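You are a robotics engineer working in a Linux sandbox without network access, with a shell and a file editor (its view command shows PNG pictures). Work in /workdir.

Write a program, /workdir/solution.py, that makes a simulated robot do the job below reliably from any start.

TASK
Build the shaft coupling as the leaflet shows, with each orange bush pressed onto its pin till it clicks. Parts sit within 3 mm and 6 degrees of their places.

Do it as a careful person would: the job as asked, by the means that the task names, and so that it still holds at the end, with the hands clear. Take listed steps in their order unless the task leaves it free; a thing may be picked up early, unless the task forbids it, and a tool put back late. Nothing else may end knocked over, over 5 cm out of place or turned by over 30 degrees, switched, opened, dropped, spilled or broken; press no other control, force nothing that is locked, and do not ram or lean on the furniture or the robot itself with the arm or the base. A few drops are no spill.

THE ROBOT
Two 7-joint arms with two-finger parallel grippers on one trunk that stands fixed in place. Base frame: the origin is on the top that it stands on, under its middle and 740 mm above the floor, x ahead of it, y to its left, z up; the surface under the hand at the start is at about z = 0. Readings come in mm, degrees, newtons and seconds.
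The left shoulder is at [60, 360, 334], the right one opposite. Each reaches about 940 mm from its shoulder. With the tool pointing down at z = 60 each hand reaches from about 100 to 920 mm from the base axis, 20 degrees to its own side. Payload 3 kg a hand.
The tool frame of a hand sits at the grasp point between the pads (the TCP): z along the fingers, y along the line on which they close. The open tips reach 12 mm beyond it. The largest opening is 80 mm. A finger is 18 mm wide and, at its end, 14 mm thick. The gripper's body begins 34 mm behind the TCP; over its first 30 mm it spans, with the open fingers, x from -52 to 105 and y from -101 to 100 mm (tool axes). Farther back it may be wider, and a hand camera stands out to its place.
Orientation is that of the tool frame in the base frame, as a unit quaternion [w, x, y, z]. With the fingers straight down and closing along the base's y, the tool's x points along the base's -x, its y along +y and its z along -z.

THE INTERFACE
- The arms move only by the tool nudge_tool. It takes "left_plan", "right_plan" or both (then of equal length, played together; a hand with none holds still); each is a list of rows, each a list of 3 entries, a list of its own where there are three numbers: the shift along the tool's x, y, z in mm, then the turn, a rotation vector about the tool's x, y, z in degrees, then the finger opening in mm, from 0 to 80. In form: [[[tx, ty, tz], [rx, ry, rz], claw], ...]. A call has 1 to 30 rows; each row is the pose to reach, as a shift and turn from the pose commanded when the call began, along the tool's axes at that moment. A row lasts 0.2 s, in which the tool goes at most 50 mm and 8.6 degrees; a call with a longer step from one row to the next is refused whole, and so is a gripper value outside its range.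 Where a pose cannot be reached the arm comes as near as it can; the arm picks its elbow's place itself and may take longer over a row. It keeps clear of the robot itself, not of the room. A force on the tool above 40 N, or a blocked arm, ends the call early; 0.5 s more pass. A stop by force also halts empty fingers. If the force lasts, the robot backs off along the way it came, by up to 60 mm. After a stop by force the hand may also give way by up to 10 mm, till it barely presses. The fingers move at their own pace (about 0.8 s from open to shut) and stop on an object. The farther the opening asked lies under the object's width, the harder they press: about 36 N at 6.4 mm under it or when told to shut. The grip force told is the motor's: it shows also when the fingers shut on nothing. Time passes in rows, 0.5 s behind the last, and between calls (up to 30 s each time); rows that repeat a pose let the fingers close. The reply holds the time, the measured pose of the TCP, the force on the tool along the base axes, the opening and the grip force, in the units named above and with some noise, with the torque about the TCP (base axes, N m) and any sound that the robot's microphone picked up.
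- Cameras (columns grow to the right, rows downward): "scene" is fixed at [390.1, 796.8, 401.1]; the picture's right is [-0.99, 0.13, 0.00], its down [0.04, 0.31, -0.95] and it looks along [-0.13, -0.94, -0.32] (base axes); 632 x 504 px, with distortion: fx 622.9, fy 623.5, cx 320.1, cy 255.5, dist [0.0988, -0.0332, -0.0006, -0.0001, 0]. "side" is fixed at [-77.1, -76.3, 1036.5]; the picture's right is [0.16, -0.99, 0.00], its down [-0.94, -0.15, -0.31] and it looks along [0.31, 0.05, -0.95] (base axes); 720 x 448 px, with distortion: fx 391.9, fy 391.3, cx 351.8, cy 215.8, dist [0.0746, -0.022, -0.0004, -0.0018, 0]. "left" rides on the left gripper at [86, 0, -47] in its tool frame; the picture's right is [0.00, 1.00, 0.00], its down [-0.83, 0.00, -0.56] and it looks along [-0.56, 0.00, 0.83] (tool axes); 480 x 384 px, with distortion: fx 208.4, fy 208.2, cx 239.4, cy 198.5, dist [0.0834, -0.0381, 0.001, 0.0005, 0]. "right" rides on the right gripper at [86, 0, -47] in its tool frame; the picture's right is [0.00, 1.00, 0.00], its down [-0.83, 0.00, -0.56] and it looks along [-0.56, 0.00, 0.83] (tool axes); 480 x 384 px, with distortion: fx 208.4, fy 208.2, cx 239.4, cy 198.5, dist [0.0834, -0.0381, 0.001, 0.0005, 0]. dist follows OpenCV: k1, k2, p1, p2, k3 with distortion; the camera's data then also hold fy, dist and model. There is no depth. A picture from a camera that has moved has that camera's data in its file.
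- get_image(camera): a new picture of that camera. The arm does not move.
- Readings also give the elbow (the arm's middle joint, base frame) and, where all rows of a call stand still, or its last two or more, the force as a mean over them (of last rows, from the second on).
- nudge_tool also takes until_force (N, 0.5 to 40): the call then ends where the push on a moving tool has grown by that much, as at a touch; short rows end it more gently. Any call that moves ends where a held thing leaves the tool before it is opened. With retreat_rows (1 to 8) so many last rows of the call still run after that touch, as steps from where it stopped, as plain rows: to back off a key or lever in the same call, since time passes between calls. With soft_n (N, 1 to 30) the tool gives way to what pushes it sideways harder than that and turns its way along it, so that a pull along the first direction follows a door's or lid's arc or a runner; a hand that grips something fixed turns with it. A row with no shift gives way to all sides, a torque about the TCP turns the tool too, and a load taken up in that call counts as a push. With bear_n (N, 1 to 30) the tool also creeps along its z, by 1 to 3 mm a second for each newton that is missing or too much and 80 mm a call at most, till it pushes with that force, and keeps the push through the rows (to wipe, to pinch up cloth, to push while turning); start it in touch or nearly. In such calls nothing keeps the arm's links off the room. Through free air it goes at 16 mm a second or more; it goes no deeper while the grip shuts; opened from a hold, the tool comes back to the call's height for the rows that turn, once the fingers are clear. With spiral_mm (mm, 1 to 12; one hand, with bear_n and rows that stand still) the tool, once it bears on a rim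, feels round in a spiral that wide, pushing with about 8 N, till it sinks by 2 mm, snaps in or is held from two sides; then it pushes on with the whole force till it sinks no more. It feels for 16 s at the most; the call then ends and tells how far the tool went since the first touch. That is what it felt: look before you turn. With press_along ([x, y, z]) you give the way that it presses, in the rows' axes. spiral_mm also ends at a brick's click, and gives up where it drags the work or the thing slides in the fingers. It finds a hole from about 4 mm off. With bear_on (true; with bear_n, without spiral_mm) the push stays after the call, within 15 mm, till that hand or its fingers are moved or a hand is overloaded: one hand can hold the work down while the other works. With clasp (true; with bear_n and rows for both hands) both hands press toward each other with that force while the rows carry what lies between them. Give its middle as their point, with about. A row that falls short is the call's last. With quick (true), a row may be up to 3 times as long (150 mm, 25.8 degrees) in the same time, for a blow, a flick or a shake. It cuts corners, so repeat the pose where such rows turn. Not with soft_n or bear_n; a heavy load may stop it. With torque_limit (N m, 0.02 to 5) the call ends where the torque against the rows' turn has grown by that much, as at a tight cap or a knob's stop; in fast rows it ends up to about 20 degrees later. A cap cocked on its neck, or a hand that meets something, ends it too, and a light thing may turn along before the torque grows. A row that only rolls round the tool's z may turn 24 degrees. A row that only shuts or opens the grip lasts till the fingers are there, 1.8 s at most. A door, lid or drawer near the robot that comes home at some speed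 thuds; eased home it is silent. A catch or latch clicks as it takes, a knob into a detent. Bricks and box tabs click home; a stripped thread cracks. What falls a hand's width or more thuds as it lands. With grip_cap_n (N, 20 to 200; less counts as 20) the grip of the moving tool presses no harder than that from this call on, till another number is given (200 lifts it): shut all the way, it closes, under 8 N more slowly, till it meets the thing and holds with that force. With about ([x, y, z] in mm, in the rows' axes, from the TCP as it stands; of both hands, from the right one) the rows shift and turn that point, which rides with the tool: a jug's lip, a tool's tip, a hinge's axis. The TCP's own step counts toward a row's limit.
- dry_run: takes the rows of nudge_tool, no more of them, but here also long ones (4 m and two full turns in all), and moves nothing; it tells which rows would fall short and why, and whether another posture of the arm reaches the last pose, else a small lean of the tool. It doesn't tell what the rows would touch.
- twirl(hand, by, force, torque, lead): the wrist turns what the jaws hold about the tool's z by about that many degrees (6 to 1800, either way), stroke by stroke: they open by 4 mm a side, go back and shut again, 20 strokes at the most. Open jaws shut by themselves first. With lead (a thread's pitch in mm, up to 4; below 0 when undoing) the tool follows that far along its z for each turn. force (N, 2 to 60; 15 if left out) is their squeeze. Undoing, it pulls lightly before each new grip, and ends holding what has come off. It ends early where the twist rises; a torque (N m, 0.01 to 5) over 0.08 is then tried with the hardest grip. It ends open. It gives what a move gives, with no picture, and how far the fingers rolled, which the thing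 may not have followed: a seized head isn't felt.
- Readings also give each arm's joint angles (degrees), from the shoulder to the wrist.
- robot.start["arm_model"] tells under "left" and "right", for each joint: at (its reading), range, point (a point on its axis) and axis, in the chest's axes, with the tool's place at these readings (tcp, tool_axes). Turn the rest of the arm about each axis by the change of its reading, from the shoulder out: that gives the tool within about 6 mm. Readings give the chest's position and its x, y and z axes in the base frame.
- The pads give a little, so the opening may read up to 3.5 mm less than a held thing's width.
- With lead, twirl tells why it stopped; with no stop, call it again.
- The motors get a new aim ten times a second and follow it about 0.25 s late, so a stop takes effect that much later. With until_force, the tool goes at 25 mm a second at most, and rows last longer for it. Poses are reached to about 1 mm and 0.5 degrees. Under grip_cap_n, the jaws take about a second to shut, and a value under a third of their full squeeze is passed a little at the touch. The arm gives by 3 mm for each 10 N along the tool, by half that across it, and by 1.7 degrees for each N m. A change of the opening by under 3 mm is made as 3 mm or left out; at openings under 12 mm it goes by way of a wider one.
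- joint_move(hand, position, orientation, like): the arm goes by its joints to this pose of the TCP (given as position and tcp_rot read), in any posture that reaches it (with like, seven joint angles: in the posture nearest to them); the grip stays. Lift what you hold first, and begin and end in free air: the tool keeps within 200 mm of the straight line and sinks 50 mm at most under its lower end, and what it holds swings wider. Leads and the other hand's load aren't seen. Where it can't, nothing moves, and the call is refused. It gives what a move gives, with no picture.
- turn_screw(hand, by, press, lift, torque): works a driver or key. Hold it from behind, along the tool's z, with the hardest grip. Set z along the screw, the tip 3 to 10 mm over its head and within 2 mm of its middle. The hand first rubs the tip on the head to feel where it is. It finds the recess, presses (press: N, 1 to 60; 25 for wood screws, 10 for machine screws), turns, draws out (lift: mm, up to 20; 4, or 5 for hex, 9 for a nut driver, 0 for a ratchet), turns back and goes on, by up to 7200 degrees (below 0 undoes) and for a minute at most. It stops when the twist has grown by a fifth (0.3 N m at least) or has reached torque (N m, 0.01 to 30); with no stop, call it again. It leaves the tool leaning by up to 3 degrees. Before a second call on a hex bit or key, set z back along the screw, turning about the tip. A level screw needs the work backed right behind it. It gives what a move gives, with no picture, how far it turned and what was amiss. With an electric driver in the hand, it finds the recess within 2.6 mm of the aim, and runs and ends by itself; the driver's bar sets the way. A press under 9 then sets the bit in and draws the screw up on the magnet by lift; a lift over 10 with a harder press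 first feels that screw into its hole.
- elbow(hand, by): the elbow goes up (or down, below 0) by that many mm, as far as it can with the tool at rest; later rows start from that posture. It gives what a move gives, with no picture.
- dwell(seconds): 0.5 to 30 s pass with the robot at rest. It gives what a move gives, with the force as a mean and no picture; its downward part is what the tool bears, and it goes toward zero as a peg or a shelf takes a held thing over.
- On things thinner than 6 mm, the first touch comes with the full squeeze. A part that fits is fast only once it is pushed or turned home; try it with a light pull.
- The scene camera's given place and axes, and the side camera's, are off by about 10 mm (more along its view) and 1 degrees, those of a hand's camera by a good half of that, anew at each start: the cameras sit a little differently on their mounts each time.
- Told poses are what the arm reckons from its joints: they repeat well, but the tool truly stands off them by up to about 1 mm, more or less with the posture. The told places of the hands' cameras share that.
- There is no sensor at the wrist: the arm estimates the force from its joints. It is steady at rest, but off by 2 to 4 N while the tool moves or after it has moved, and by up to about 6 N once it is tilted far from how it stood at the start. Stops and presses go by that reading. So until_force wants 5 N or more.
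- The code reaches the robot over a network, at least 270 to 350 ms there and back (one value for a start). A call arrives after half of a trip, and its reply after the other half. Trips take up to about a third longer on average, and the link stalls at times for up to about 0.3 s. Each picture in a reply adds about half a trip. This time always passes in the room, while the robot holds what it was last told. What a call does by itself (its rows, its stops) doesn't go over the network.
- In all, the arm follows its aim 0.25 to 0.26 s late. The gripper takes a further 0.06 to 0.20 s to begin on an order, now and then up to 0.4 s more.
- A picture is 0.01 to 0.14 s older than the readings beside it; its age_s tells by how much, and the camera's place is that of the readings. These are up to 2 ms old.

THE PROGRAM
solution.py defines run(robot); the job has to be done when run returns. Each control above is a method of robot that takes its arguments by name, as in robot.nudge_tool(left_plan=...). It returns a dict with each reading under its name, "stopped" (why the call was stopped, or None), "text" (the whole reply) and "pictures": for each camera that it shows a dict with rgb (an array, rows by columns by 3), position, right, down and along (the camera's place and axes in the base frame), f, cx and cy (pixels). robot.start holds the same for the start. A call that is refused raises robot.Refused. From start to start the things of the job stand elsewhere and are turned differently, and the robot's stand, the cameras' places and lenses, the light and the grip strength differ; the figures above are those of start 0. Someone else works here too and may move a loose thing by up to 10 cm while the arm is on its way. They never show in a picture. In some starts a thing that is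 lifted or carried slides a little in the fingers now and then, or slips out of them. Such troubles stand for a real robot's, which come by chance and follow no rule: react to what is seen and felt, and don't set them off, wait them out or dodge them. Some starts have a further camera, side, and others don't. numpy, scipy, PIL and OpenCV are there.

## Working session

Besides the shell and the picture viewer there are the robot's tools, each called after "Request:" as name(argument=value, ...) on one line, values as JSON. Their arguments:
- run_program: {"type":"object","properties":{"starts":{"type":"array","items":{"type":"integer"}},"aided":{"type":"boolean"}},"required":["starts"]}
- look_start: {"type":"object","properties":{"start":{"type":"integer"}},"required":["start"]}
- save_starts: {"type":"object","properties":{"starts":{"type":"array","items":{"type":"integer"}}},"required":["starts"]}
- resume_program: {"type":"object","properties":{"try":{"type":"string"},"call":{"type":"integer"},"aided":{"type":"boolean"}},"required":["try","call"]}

Start 0 reads:
time_s: 0.0
left_position: [521.6, 223.1, 349.2]
left_tcp_rot: [0.0, 0.0, 1.0, 0.0]
left_wrist_force: [0.0, 0.0, 0.0]
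left_torque: [0.0, 0.0, 0.0]
left_width: 80.0
left_gripper_force: 0.0
left_joint angles: [9.1, -12.1, 7.1, 129.4, 1.7, 62.6, 15.3]
left_elbow: [71.8, 347.8, 659.9]
right_position: [561.9, -256.8, 354.7]
right_tcp_rot: [-0.001, -0.001, 1.0, 0.0]
right_wrist_force: [0.0, 0.0, 0.0]
right_torque: [0.0, 0.0, 0.0]
right_width: 80.0
right_gripper_force: 0.0
right_joint angles: [5.7, -7.0, 5.8, 123.2, 0.8, 63.9, 11.0]
right_elbow: [102.0, -346.8, 658.0]
chest position: [-0.1, 0.0, 333.9]
chest axes: [[1.0, 0.0004, 0.0], [-0.0004, 1.0, 0.0], [0.0, 0.0, 1.0]]
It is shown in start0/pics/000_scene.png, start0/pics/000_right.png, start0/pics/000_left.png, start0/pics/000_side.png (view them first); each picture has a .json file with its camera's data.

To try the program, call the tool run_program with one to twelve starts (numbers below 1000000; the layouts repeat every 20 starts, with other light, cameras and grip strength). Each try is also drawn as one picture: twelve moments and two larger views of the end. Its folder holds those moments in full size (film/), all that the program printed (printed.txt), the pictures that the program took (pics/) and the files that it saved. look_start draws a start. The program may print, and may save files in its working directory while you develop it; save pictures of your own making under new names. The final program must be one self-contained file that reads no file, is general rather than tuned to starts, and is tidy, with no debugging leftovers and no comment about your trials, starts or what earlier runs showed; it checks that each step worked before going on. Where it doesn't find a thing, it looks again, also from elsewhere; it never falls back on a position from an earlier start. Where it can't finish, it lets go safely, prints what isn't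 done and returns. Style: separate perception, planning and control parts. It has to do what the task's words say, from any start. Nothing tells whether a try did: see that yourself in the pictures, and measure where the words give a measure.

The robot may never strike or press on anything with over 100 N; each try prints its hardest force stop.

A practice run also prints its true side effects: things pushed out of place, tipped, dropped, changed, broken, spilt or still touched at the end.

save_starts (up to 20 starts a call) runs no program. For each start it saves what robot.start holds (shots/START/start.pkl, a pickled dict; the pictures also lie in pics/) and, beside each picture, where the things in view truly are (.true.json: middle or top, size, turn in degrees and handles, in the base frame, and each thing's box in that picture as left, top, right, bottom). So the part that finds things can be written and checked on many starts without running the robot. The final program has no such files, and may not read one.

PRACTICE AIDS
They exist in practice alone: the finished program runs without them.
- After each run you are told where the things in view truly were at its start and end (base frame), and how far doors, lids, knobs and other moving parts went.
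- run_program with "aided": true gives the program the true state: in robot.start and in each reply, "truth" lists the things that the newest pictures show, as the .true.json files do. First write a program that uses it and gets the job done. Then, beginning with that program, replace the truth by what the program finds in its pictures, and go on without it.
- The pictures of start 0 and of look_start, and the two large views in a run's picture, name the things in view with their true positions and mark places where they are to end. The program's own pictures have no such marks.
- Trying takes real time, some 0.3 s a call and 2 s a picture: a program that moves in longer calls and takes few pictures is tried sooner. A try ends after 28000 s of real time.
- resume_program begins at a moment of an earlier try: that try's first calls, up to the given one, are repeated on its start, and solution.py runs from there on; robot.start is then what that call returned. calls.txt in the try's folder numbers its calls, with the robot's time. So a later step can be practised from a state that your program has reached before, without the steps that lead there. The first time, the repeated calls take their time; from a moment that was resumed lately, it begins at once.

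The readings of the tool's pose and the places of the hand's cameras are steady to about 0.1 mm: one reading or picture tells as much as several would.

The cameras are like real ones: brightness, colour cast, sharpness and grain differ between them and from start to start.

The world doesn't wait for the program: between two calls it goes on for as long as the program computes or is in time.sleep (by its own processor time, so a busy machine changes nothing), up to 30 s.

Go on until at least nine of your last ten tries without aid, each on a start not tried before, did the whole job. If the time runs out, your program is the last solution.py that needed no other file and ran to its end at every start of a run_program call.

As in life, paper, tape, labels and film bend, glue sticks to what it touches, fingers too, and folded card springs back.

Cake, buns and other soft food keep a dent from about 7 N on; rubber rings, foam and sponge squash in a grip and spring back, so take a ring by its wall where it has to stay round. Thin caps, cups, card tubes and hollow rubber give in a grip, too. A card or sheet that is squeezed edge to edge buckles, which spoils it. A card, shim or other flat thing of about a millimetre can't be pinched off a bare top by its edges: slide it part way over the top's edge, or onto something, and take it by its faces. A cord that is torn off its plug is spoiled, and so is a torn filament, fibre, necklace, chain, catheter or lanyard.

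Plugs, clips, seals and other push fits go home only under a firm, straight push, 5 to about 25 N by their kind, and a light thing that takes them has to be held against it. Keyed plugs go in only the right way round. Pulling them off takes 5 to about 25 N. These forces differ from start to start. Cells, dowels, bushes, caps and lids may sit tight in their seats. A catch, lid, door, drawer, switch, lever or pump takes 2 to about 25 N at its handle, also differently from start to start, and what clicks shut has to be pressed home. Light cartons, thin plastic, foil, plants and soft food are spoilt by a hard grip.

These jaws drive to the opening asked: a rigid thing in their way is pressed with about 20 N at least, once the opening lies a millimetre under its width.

```bash
cd /workdir; ls -laR . | head -50; nproc; free -g; python3 -c "import cv2, numpy, scipy; print(cv2.__version__, numpy.__version__, scipy.__version__)"; python3 --version
```

```text
.:
total 16
drwxr-xr-x  4 agent agent 4096 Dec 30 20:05 .
drwxr-xr-x 22 root  root  4096 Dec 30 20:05 ..
drwxr-xr-x  2 agent agent 4096 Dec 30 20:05 pics
drwxr-xr-x  3 agent agent 4096 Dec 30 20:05 start0

./pics:
total 8
drwxr-xr-x 2 agent agent 4096 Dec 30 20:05 .
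drwxr-xr-x 4 agent agent 4096 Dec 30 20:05 ..

./start0:
total 12
drwxr-xr-x 3 agent agent 4096 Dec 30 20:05 .
drwxr-xr-x 4 agent agent 4096 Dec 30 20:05 ..
drwxr-xr-x 2 agent agent 4096 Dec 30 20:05 pics

./start0/pics:
total 1460
drwxr-xr-x 2 agent agent   4096 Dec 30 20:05 .
drwxr-xr-x 3 agent agent   4096 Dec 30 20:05 ..
-rw-r--r-- 1 agent agent    268 Jan  1  1970 000_left.json
-rw-r--r-- 1 agent agent 248841 Jan  1  1970 000_left.png
-rw-r--r-- 1 agent agent    269 Jan  1  1970 000_right.json
-rw-r--r-- 1 agent agent 264389 Jan  1  1970 000_right.png
-rw-r--r-- 1 agent agent    274 Jan  1  1970 000_scene.json
-rw-r--r-- 1 agent agent 546974 Jan  1  1970 000_scene.png
-rw-r--r-- 1 agent agent    274 Jan  1  1970 000_side.json
-rw-r--r-- 1 agent agent 402837 Jan  1  1970 000_side.png
2
               total        used        free      shared  buff/cache   available
Mem:               3           0           3           0           0           3
Swap:              0           0           0
4.12.0 2.3.5 1.16.1
Python 3.13.15
```

View /workdir/start0/pics/000_scene.png

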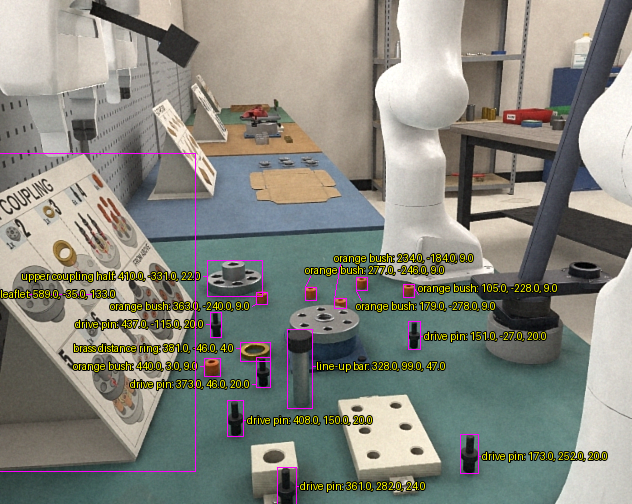

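View /workdir/start0/pics/000_right.png

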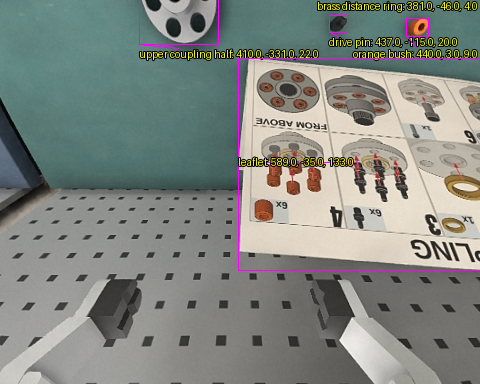

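View /workdir/start0/pics/000_left.png

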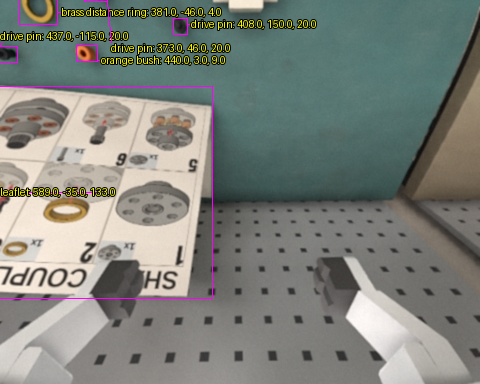

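View /workdir/start0/pics/000_side.png

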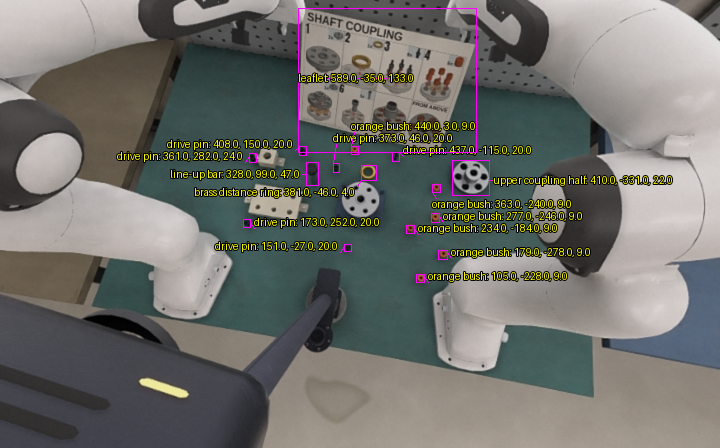

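Request:
save_starts(starts=[0,1,2,3,4,5,6,7,8,9,10,11,12,13,14,15,16,17,18,19])

```text
shots/0: start.pkl, pics/000_scene.true.json, pics/000_right.true.json, pics/000_left.true.json, pics/000_side.true.json
shots/1: start.pkl, pics/000_scene.true.json, pics/000_right.true.json, pics/000_left.true.json, pics/000_side.true.json
shots/2: start.pkl, pics/000_scene.true.json, pics/000_right.true.json, pics/000_left.true.json, pics/000_side.true.json
shots/3: start.pkl, pics/000_scene.true.json, pics/000_right.true.json, pics/000_left.true.json, pics/000_side.true.json
shots/4: start.pkl, pics/000_scene.true.json, pics/000_right.true.json, pics/000_left.true.json, pics/000_side.true.json
shots/5: start.pkl, pics/000_scene.true.json, pics/000_right.true.json, pics/000_left.true.json, pics/000_side.true.json
shots/6: start.pkl, pics/000_scene.true.json, pics/000_right.true.json, pics/000_left.true.json, pics/000_side.true.json
shots/7: start.pkl, pics/000_scene.true.json, pics/000_right.true.json, pics/000_left.true.json, pics/000_side.true.json
shots/8: start.pkl, pics/000_scene.true.json, pics/000_right.true.json, pics/000_left.true.json, pics/000_side.true.json
shots/9: start.pkl, pics/000_scene.true.json, pics/000_right.true.json, pics/000_left.true.json, pics/000_side.true.json
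shots/10: start.pkl, pics/000_scene.true.json, pics/000_right.true.json, pics/000_left.true.json, pics/000_side.true.json
shots/11: start.pkl, pics/000_scene.true.json, pics/000_right.true.json, pics/000_left.true.json, pics/000_side.true.json
shots/12: start.pkl, pics/000_scene.true.json, pics/000_right.true.json, pics/000_left.true.json, pics/000_side.true.json
shots/13: start.pkl, pics/000_scene.true.json, pics/000_right.true.json, pics/000_left.true.json, pics/000_side.true.json
shots/14: start.pkl, pics/000_scene.true.json, pics/000_right.true.json, pics/000_left.true.json, pics/000_side.true.json
shots/15: start.pkl, pics/000_scene.true.json, pics/000_right.true.json, pics/000_left.true.json, pics/000_side.true.json
shots/16: start.pkl, pics/000_scene.true.json, pics/000_right.true.json, pics/000_left.true.json, pics/000_side.true.json
shots/17: start.pkl, pics/000_scene.true.json, pics/000_right.true.json, pics/000_left.true.json, pics/000_side.true.json
shots/18: start.pkl, pics/000_scene.true.json, pics/000_right.true.json, pics/000_left.true.json, pics/000_side.true.json
shots/19: start.pkl, pics/000_scene.true.json, pics/000_right.true.json, pics/000_left.true.json, pics/000_side.true.json
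```

```bash
cd /workdir; cat start0/pics/*.json; ls shots shots/0 shots/0/pics
```

```text
{"position": [435.6, 223.3, 397.0], "right": [-0.001, 1.0, 0.0001], "down": [0.8275, 0.0008, 0.5616], "along": [0.5616, 0.0007, -0.8275], "f": 208.4, "cx": 239.4, "cy": 198.5, "fy": 208.2, "dist": [0.0834, -0.0381, 0.001, 0.0005, 0], "model": "radial", "age_s": 0.024}{"position": [476.0, -256.1, 402.3], "right": [-0.0008, 1.0, 0.0002], "down": [0.8279, 0.0006, 0.5607], "along": [0.5607, 0.0006, -0.828], "f": 208.4, "cx": 239.4, "cy": 198.5, "fy": 208.2, "dist": [0.0834, -0.0381, 0.001, 0.0005, 0], "model": "radial", "age_s": 0.041}{"position": [390.1, 796.8, 401.1], "right": [-0.991, 0.1337, 0.0], "down": [0.0424, 0.3147, -0.9482], "along": [-0.1268, -0.9397, -0.3175], "f": 622.9, "cx": 320.1, "cy": 255.5, "fy": 623.5, "dist": [0.0988, -0.0332, -0.0006, -0.0001, 0], "model": "radial", "age_s": 0.106}{"position": [-77.1, -76.3, 1036.5], "right": [0.1617, -0.9868, 0.0], "down": [-0.937, -0.1535, -0.3137], "along": [0.3096, 0.0507, -0.9495], "f": 391.9, "cx": 351.8, "cy": 215.8, "fy": 391.3, "dist": [0.0746, -0.022, -0.0004, -0.0018, 0], "model": "radial", "age_s": 0.109}shots:
0
1
10
11
12
13
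14
15
16
17
18
19
2
3
4
5
6
7
8
9

shots/0:
pics
start.pkl

shots/0/pics:
000_left.json
000_left.png
000_left.true.json
000_right.json
000_right.png
000_right.true.json
000_scene.json
000_scene.png
000_scene.true.json
000_side.json
000_side.png
000_side.true.json
```

```bash
cd /workdir; cat shots/0/pics/000_side.true.json; echo; cat shots/0/pics/000_scene.true.json; python3 -c "
import pickle
s=pickle.load(open('shots/0/start.pkl','rb'))
for k,v in s.items():
    if k=='pictures':
        for c,p in v.items(): print(c,{a:(b.shape if a=='rgb' else b) for a,b in p.items()})
    else: print(k,':',v)
"
```

```text
{"time_s": 0.0, "things": [{"name": "brass distance ring", "centre": [381.0, -46.0, 4.0], "size": [42.0, 42.0, 8.0], "yaw": -140.0, "tilt": 0, "foot_top_z": [0.0, 8.0], "box": [361, 165, 376, 180]}, {"name": "drive pin", "centre": [361.0, 282.0, 24.0], "size": [17.0, 17.0, 40.0], "yaw": -99.0, "tilt": 0, "foot_top_z": [4.0, 44.0], "box": [249, 153, 256, 162]}, {"name": "drive pin", "centre": [408.0, 150.0, 20.0], "size": [17.0, 17.0, 40.0], "yaw": 140.0, "tilt": 0, "foot_top_z": [0.0, 40.0], "box": [299, 146, 306, 155]}, {"name": "drive pin", "centre": [151.0, -27.0, 20.0], "size": [17.0, 17.0, 40.0], "yaw": -126.0, "tilt": 0, "foot_top_z": [0.0, 40.0], "box": [344, 244, 351, 251]}, {"name": "drive pin", "centre": [437.0, -115.0, 20.0], "size": [17.0, 17.0, 40.0], "yaw": 49.0, "tilt": 0, "foot_top_z": [0.0, 40.0], "box": [392, 152, 399, 161]}, {"name": "drive pin", "centre": [373.0, 46.0, 20.0], "size": [17.0, 17.0, 40.0], "yaw": -40.0, "tilt": 0, "foot_top_z": [0.0, 40.0], "box": [333, 163, 339, 172]}, {"name": "drive pin", "centre": [173.0, 252.0, 20.0], "size": [17.0, 17.0, 40.0], "yaw": -96.0, "tilt": 0, "foot_top_z": [0.0, 40.0], "box": [243, 219, 250, 227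]}, {"name": "upper coupling half", "centre": [410.0, -331.0, 22.0], "size": [100.0, 100.0, 44.0], "yaw": 99.0, "tilt": 0, "foot_top_z": [0.0, 44.0], "box": [452, 160, 489, 195]}, {"name": "line-up bar", "centre": [328.0, 99.0, 47.0], "size": [30.0, 30.0, 93.0], "yaw": 53.0, "tilt": 0, "foot_top_z": [0.0, 93.0], "box": [306, 162, 318, 185]}, {"name": "orange bush", "centre": [105.0, -228.0, 9.0], "size": [19.0, 19.0, 18.0], "yaw": -23.0, "tilt": 0, "foot_top_z": [0.0, 18.0], "box": [416, 274, 424, 282]}, {"name": "orange bush", "centre": [363.0, -240.0, 9.0], "size": [19.0, 19.0, 18.0], "yaw": 167.0, "tilt": 0, "foot_top_z": [0.0, 18.0], "box": [432, 184, 440, 192]}, {"name": "orange bush", "centre": [277.0, -246.0, 9.0], "size": [19.0, 19.0, 18.0], "yaw": -78.0, "tilt": 0, "foot_top_z": [0.0, 18.0], "box": [431, 213, 439, 222]}, {"name": "orange bush", "centre": [440.0, 3.0, 9.0], "size": [19.0, 19.0, 18.0], "yaw": -106.0, "tilt": 0, "foot_top_z": [0.0, 18.0], "box": [351, 146, 358, 154]}, {"name": "orange bush", "centre": [179.0, -278.0, 9.0], "size": [19.0, 19.0, 18.0], "yaw": -89.0, "tilt": 0, "foot_top_z": [0.0, 18.0], "box": [438, 250, 447, 259]}, {"name": "orange bush", "centre": [234.0, -184.0, 9.0], "size": [19.0, 19.0, 18.0], "yaw": 179.0, "tilt": 0, "foot_top_z": [0.0, 18.0], "box": [406, 225, 414, 233]}, {"name": "leaflet", "centre": [589.0, -35.0, 133.0], "size": [420.0, 193.0, 265.0], "yaw": -95.0, "tilt": 0, "foot_top_z": [0.0, 265.0], "box": [298, 8, 476, 152]}]}
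{"time_s": 0.0, "things": [{"name": "brass distance ring", "centre": [381.0, -46.0, 4.0], "size": [42.0, 42.0, 8.0], "yaw": -140.0, "tilt": 0, "foot_top_z": [0.0, 8.0], "box": [240, 342, 270, 361]}, {"name": "drive pin", "centre": [361.0, 282.0, 24.0], "size": [17.0, 17.0, 40.0], "yaw": -99.0, "tilt": 0, "foot_top_z": [4.0, 44.0], "box": [277, 467, 296, 510]}, {"name": "drive pin", "centre": [408.0, 150.0, 20.0], "size": [17.0, 17.0, 40.0], "yaw": 140.0, "tilt": 0, "foot_top_z": [0.0, 40.0], "box": [227, 400, 243, 436]}, {"name": "drive pin", "centre": [151.0, -27.0, 20.0], "size": [17.0, 17.0, 40.0], "yaw": -126.0, "tilt": 0, "foot_top_z": [0.0, 40.0], "box": [408, 321, 420, 349]}, {"name": "drive pin", "centre": [437.0, -115.0, 20.0], "size": [17.0, 17.0, 40.0], "yaw": 49.0, "tilt": 0, "foot_top_z": [0.0, 40.0], "box": [210, 312, 221, 337]}, {"name": "drive pin", "centre": [373.0, 46.0, 20.0], "size": [17.0, 17.0, 40.0], "yaw": -40.0, "tilt": 0, "foot_top_z": [0.0, 40.0], "box": [256, 357, 270, 387]}, {"name": "drive pin", "centre": [173.0, 252.0, 20.0], "size": [17.0, 17.0, 40.0], "yaw": -96.0, "tilt": 0, "foot_top_z": [0.0, 40.0], "box": [460, 434, 478, 473]}, {"name": "upper coupling half", "centre": [410.0, -331.0, 22.0], "size": [100.0, 100.0, 44.0], "yaw": 99.0, "tilt": 0, "foot_top_z": [0.0, 44.0], "box": [207, 260, 262, 296]}, {"name": "line-up bar", "centre": [328.0, 99.0, 47.0], "size": [30.0, 30.0, 93.0], "yaw": 53.0, "tilt": 0, "foot_top_z": [0.0, 93.0], "box": [287, 329, 312, 408]}, {"name": "orange bush", "centre": [105.0, -228.0, 9.0], "size": [19.0, 19.0, 18.0], "yaw": -23.0, "tilt": 0, "foot_top_z": [0.0, 18.0], "box": [403, 284, 414, 297]}, {"name": "orange bush", "centre": [363.0, -240.0, 9.0], "size": [19.0, 19.0, 18.0], "yaw": 167.0, "tilt": 0, "foot_top_z":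 [0.0, 18.0], "box": [256, 292, 267, 304]}, {"name": "orange bush", "centre": [277.0, -246.0, 9.0], "size": [19.0, 19.0, 18.0], "yaw": -78.0, "tilt": 0, "foot_top_z": [0.0, 18.0], "box": [305, 287, 316, 300]}, {"name": "orange bush", "centre": [440.0, 3.0, 9.0], "size": [19.0, 19.0, 18.0], "yaw": -106.0, "tilt": 0, "foot_top_z": [0.0, 18.0], "box": [204, 358, 220, 376]}, {"name": "orange bush", "centre": [179.0, -278.0, 9.0], "size": [19.0, 19.0, 18.0], "yaw": -89.0, "tilt": 0, "foot_top_z": [0.0, 18.0], "box": [356, 277, 367, 290]}, {"name": "orange bush", "centre": [234.0, -184.0, 9.0], "size": [19.0, 19.0, 18.0], "yaw": 179.0, "tilt": 0, "foot_top_z": [0.0, 18.0], "box": [334, 298, 346, 308]}, {"name": "leaflet", "centre": [589.0, -35.0, 133.0], "size": [420.0, 193.0, 265.0], "yaw": -95.0, "tilt": 0, "foot_top_z": [0.0, 265.0], "box": [-6, 153, 195, 471]}]}stopped : None
text : time_s: 0.0
left_position: [521.6, 223.1, 349.2]
left_tcp_rot: [0.0, 0.0, 1.0, 0.0]
left_wrist_force: [0.0, 0.0, 0.0]
left_torque: [0.0, 0.0, 0.0]
left_width: 80.0
left_gripper_force: 0.0
left_joint angles: [9.1, -12.1, 7.1, 129.4, 1.7, 62.6, 15.3]
left_elbow: [71.8, 347.8, 659.9]
right_position: [561.9, -256.8, 354.7]
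right_tcp_rot: [-0.001, -0.001, 1.0, 0.0]
right_wrist_force: [0.0, 0.0, 0.0]
right_torque: [0.0, 0.0, 0.0]
right_width: 80.0
right_gripper_force: 0.0
right_joint angles: [5.7, -7.0, 5.8, 123.2, 0.8, 63.9, 11.0]
right_elbow: [102.0, -346.8, 658.0]
chest position: [-0.1, 0.0, 333.9]
chest axes: [[1.0, 0.0004, 0.0], [-0.0004, 1.0, 0.0], [0.0, 0.0, 1.0]]
time_s : 0.0
left_position : [521.6, 223.1, 349.2]
left_tcp_rot : [0.0, 0.0, 1.0, 0.0]
left_wrist_force : [0.0, 0.0, 0.0]
left_torque : [0.0, 0.0, 0.0]
left_width : 80.0
left_gripper_force : 0.0
left_joint angles : [9.1, -12.1, 7.1, 129.4, 1.7, 62.6, 15.3]
left_elbow : [71.8, 347.8, 659.9]
right_position : [561.9, -256.8, 354.7]
right_tcp_rot : [-0.001, -0.001, 1.0, 0.0]
right_wrist_force : [0.0, 0.0, 0.0]
right_torque : [0.0, 0.0, 0.0]
right_width : 80.0
right_gripper_force : 0.0
right_joint angles : [5.7, -7.0, 5.8, 123.2, 0.8, 63.9, 11.0]
right_elbow : [102.0, -346.8, 658.0]
chest position : [-0.1, 0.0, 333.9]
chest axes : [[1.0, 0.0004, 0.0], [-0.0004, 1.0, 0.0], [0.0, 0.0, 1.0]]
scene {'position': array([390.1, 796.8, 401.1]), 'right': array([-0.991 ,  0.1337,  0.    ]), 'down': array([ 0.0424,  0.3147, -0.9482]), 'along': array([-0.1268, -0.9397, -0.3175]), 'f': 622.9, 'cx': 320.1, 'cy': 255.5, 'fy': 623.5, 'dist': array([ 0.0988, -0.0332, -0.0006, -0.0001,  0.    ]), 'model': 'radial', 'age_s': 0.106, 'rgb': (504, 632, 3)}
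right {'position': array([ 476. , -256.1,  402.3]), 'right': array([-8.e-04,  1.e+00,  2.e-04]), 'down': array([8.279e-01, 6.000e-04, 5.607e-01]), 'along': array([ 5.607e-01,  6.000e-04, -8.280e-01]), 'f': 208.4, 'cx': 239.4, 'cy': 198.5, 'fy': 208.2, 'dist': array([ 0.0834, -0.0381,  0.001 ,  0.0005,  0.    ]), 'model': 'radial', 'age_s': 0.041, 'rgb': (384, 480, 3)}
left {'position': array([435.6, 223.3, 397. ]), 'right': array([-1.e-03,  1.e+00,  1.e-04]), 'down': array([8.275e-01, 8.000e-04, 5.616e-01]), 'along': array([ 5.616e-01,  7.000e-04, -8.275e-01]), 'f': 208.4, 'cx': 239.4, 'cy': 198.5, 'fy': 208.2, 'dist': array([ 0.0834, -0.0381,  0.001 ,  0.0005,  0.    ]), 'model': 'radial', 'age_s': 0.024, 'rgb': (384, 480, 3)}
side {'position': array([ -77.1,  -76.3, 1036.5]), 'right': array([ 0.1617, -0.9868,  0.    ]), 'down': array([-0.937 , -0.1535, -0.3137]), 'along': array([ 0.3096,  0.0507, -0.9495]), 'f': 391.9, 'cx': 351.8, 'cy': 215.8, 'fy': 391.3, 'dist': array([ 0.0746, -0.022 , -0.0004, -0.0018,  0.    ]), 'model': 'radial', 'age_s': 0.109, 'rgb': (448, 720, 3)}
arm_model : {'left': {'at': [9.08, -12.08, 7.08, 129.43, 1.66, 62.62, 15.26], 'range': [[-164.0, 164.0], [-99.0, 99.0], [-164.0, 164.0], [6.0, 174.0], [-164.0, 164.0], [-33.0, 179.0], [-209.0, 119.0]], 'point': [[60.0, 360.0, 0.0], [60.0, 360.0, 0.0], [-5.3, 370.4, 309.0], [72.1, 347.8, 326.2], [437.0, 245.9, 222.5], [437.0, 245.9, 222.5], [521.9, 222.8, 115.4]], 'axis': [[0.0, 0.0, -1.0], [0.1578, 0.9875, 0.0], [0.2067, -0.033, -0.9779], [0.2755, 0.9609, 0.0258], [-0.8564, 0.2332, 0.4606], [0.2628, 0.9649, 0.0001], [0.0008, -0.0003, 1.0]], 'slides': [False, False, False, False, False, False, False], 'tcp': [521.8, 222.9, 15.4], 'tool_axes': [[-1.0, -0.0004, 0.0008], [-0.0004, 1.0, 0.0003], [-0.0008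, 0.0003, -1.0]]}, 'right': {'at': [5.65, -6.97, 5.75, 123.16, 0.81, 63.88, 10.97], 'range': [[-164.0, 164.0], [-99.0, 99.0], [-164.0, 164.0], [6.0, 174.0], [-164.0, 164.0], [-33.0, 179.0], [-209.0, 119.0]], 'point': [[60.0, -360.0, 0.0], [60.0, -360.0, 0.0], [21.8, -363.8, 313.7], [102.1, -347.5, 323.7], [475.8, -273.6, 228.0], [475.8, -273.6, 228.0], [562.0, -256.8, 120.8]], 'axis': [[0.0, 0.0, 1.0], [-0.0985, 0.9951, 0.0], [-0.1208, -0.0119, 0.9926], [-0.197, 0.9803, -0.0122], [0.8805, 0.1714, -0.4419], [-0.1909, 0.9816, 0.0005], [-0.0018, 0.0001, -1.0]], 'slides': [False, False, False, False, False, False, False], 'tcp': [561.8, -256.8, 20.8], 'tool_axes': [[-1.0, -0.0006, 0.0018], [-0.0006, 1.0, 0.0001], [-0.0018, 0.0001, -1.0]]}}
```

```bash
cd /workdir; mkdir -p v; python3 -c "
import cv2, numpy as np
for cam in ['scene','side','left','right']:
    ims=[]
    for s in range(20):
        im=cv2.imread(f'shots/{s}/pics/000_{cam}.png')
        print(cam,s,None if im is None else im.shape)
        if im is None: im=np.zeros((10,10,3),np.uint8)
        im=cv2.resize(im,(480,384)); cv2.putText(im,str(s),(5,25),0,1,(0,0,255),2); ims.append(im)
    cv2.imwrite(f'v/all_{cam}.png',np.vstack([np.hstack(ims[i*4:i*4+4]) for i in range(5)]))
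"
```

```text
scene 0 (504, 632, 3)
scene 1 (504, 632, 3)
scene 2 (504, 632, 3)
scene 3 (504, 632, 3)
scene 4 (504, 632, 3)
scene 5 (504, 632, 3)
scene 6 (504, 632, 3)
scene 7 (504, 632, 3)
scene 8 (504, 632, 3)
scene 9 (504, 632, 3)
scene 10 (504, 632, 3)
scene 11 (504, 632, 3)
scene 12 (504, 632, 3)
scene 13 (504, 632, 3)
scene 14 (504, 632, 3)
scene 15 (504, 632, 3)
scene 16 (504, 632, 3)
scene 17 (504, 632, 3)
scene 18 (504, 632, 3)
scene 19 (504, 632, 3)
side 0 (448, 720, 3)
side 1 (448, 720, 3)
side 2 (448, 720, 3)
side 3 (448, 720, 3)
side 4 (448, 720, 3)
side 5 (448, 720, 3)
side 6 (448, 720, 3)
side 7 (448, 720, 3)
side 8 (448, 720, 3)
side 9 (448, 720, 3)
side 10 (448, 720, 3)
side 11 (448, 720, 3)
side 12 (448, 720, 3)
side 13 (448, 720, 3)
side 14 (448, 720, 3)
side 15 (448, 720, 3)
side 16 (448, 720, 3)
side 17 (448, 720, 3)
side 18 (448, 720, 3)
side 19 (448, 720, 3)
left 0 (384, 480, 3)
left 1 (384, 480, 3)
left 2 (384, 480, 3)
left 3 (384, 480, 3)
left 4 (384, 480, 3)
left 5 (384, 480, 3)
left 6 (384, 480, 3)
left 7 (384, 480, 3)
left 8 (384, 480, 3)
left 9 (384, 480, 3)
left 10 (384, 480, 3)
left 11 (384, 480, 3)
left 12 (384, 480, 3)
left 13 (384, 480, 3)
left 14 (384, 480, 3)
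left 15 (384, 480, 3)
left 16 (384, 480, 3)
left 17 (384, 480, 3)
left 18 (384, 480, 3)
left 19 (384, 480, 3)
right 0 (384, 480, 3)
right 1 (384, 480, 3)
right 2 (384, 480, 3)
right 3 (384, 480, 3)
right 4 (384, 480, 3)
right 5 (384, 480, 3)
right 6 (384, 480, 3)
right 7 (384, 480, 3)
right 8 (384, 480, 3)
right 9 (384, 480, 3)
right 10 (384, 480, 3)
right 11 (384, 480, 3)
right 12 (384, 480, 3)
right 13 (384, 480, 3)
right 14 (384, 480, 3)
right 15 (384, 480, 3)
right 16 (384, 480, 3)
right 17 (384, 480, 3)
right 18 (384, 480, 3)
right 19 (384, 480, 3)
```

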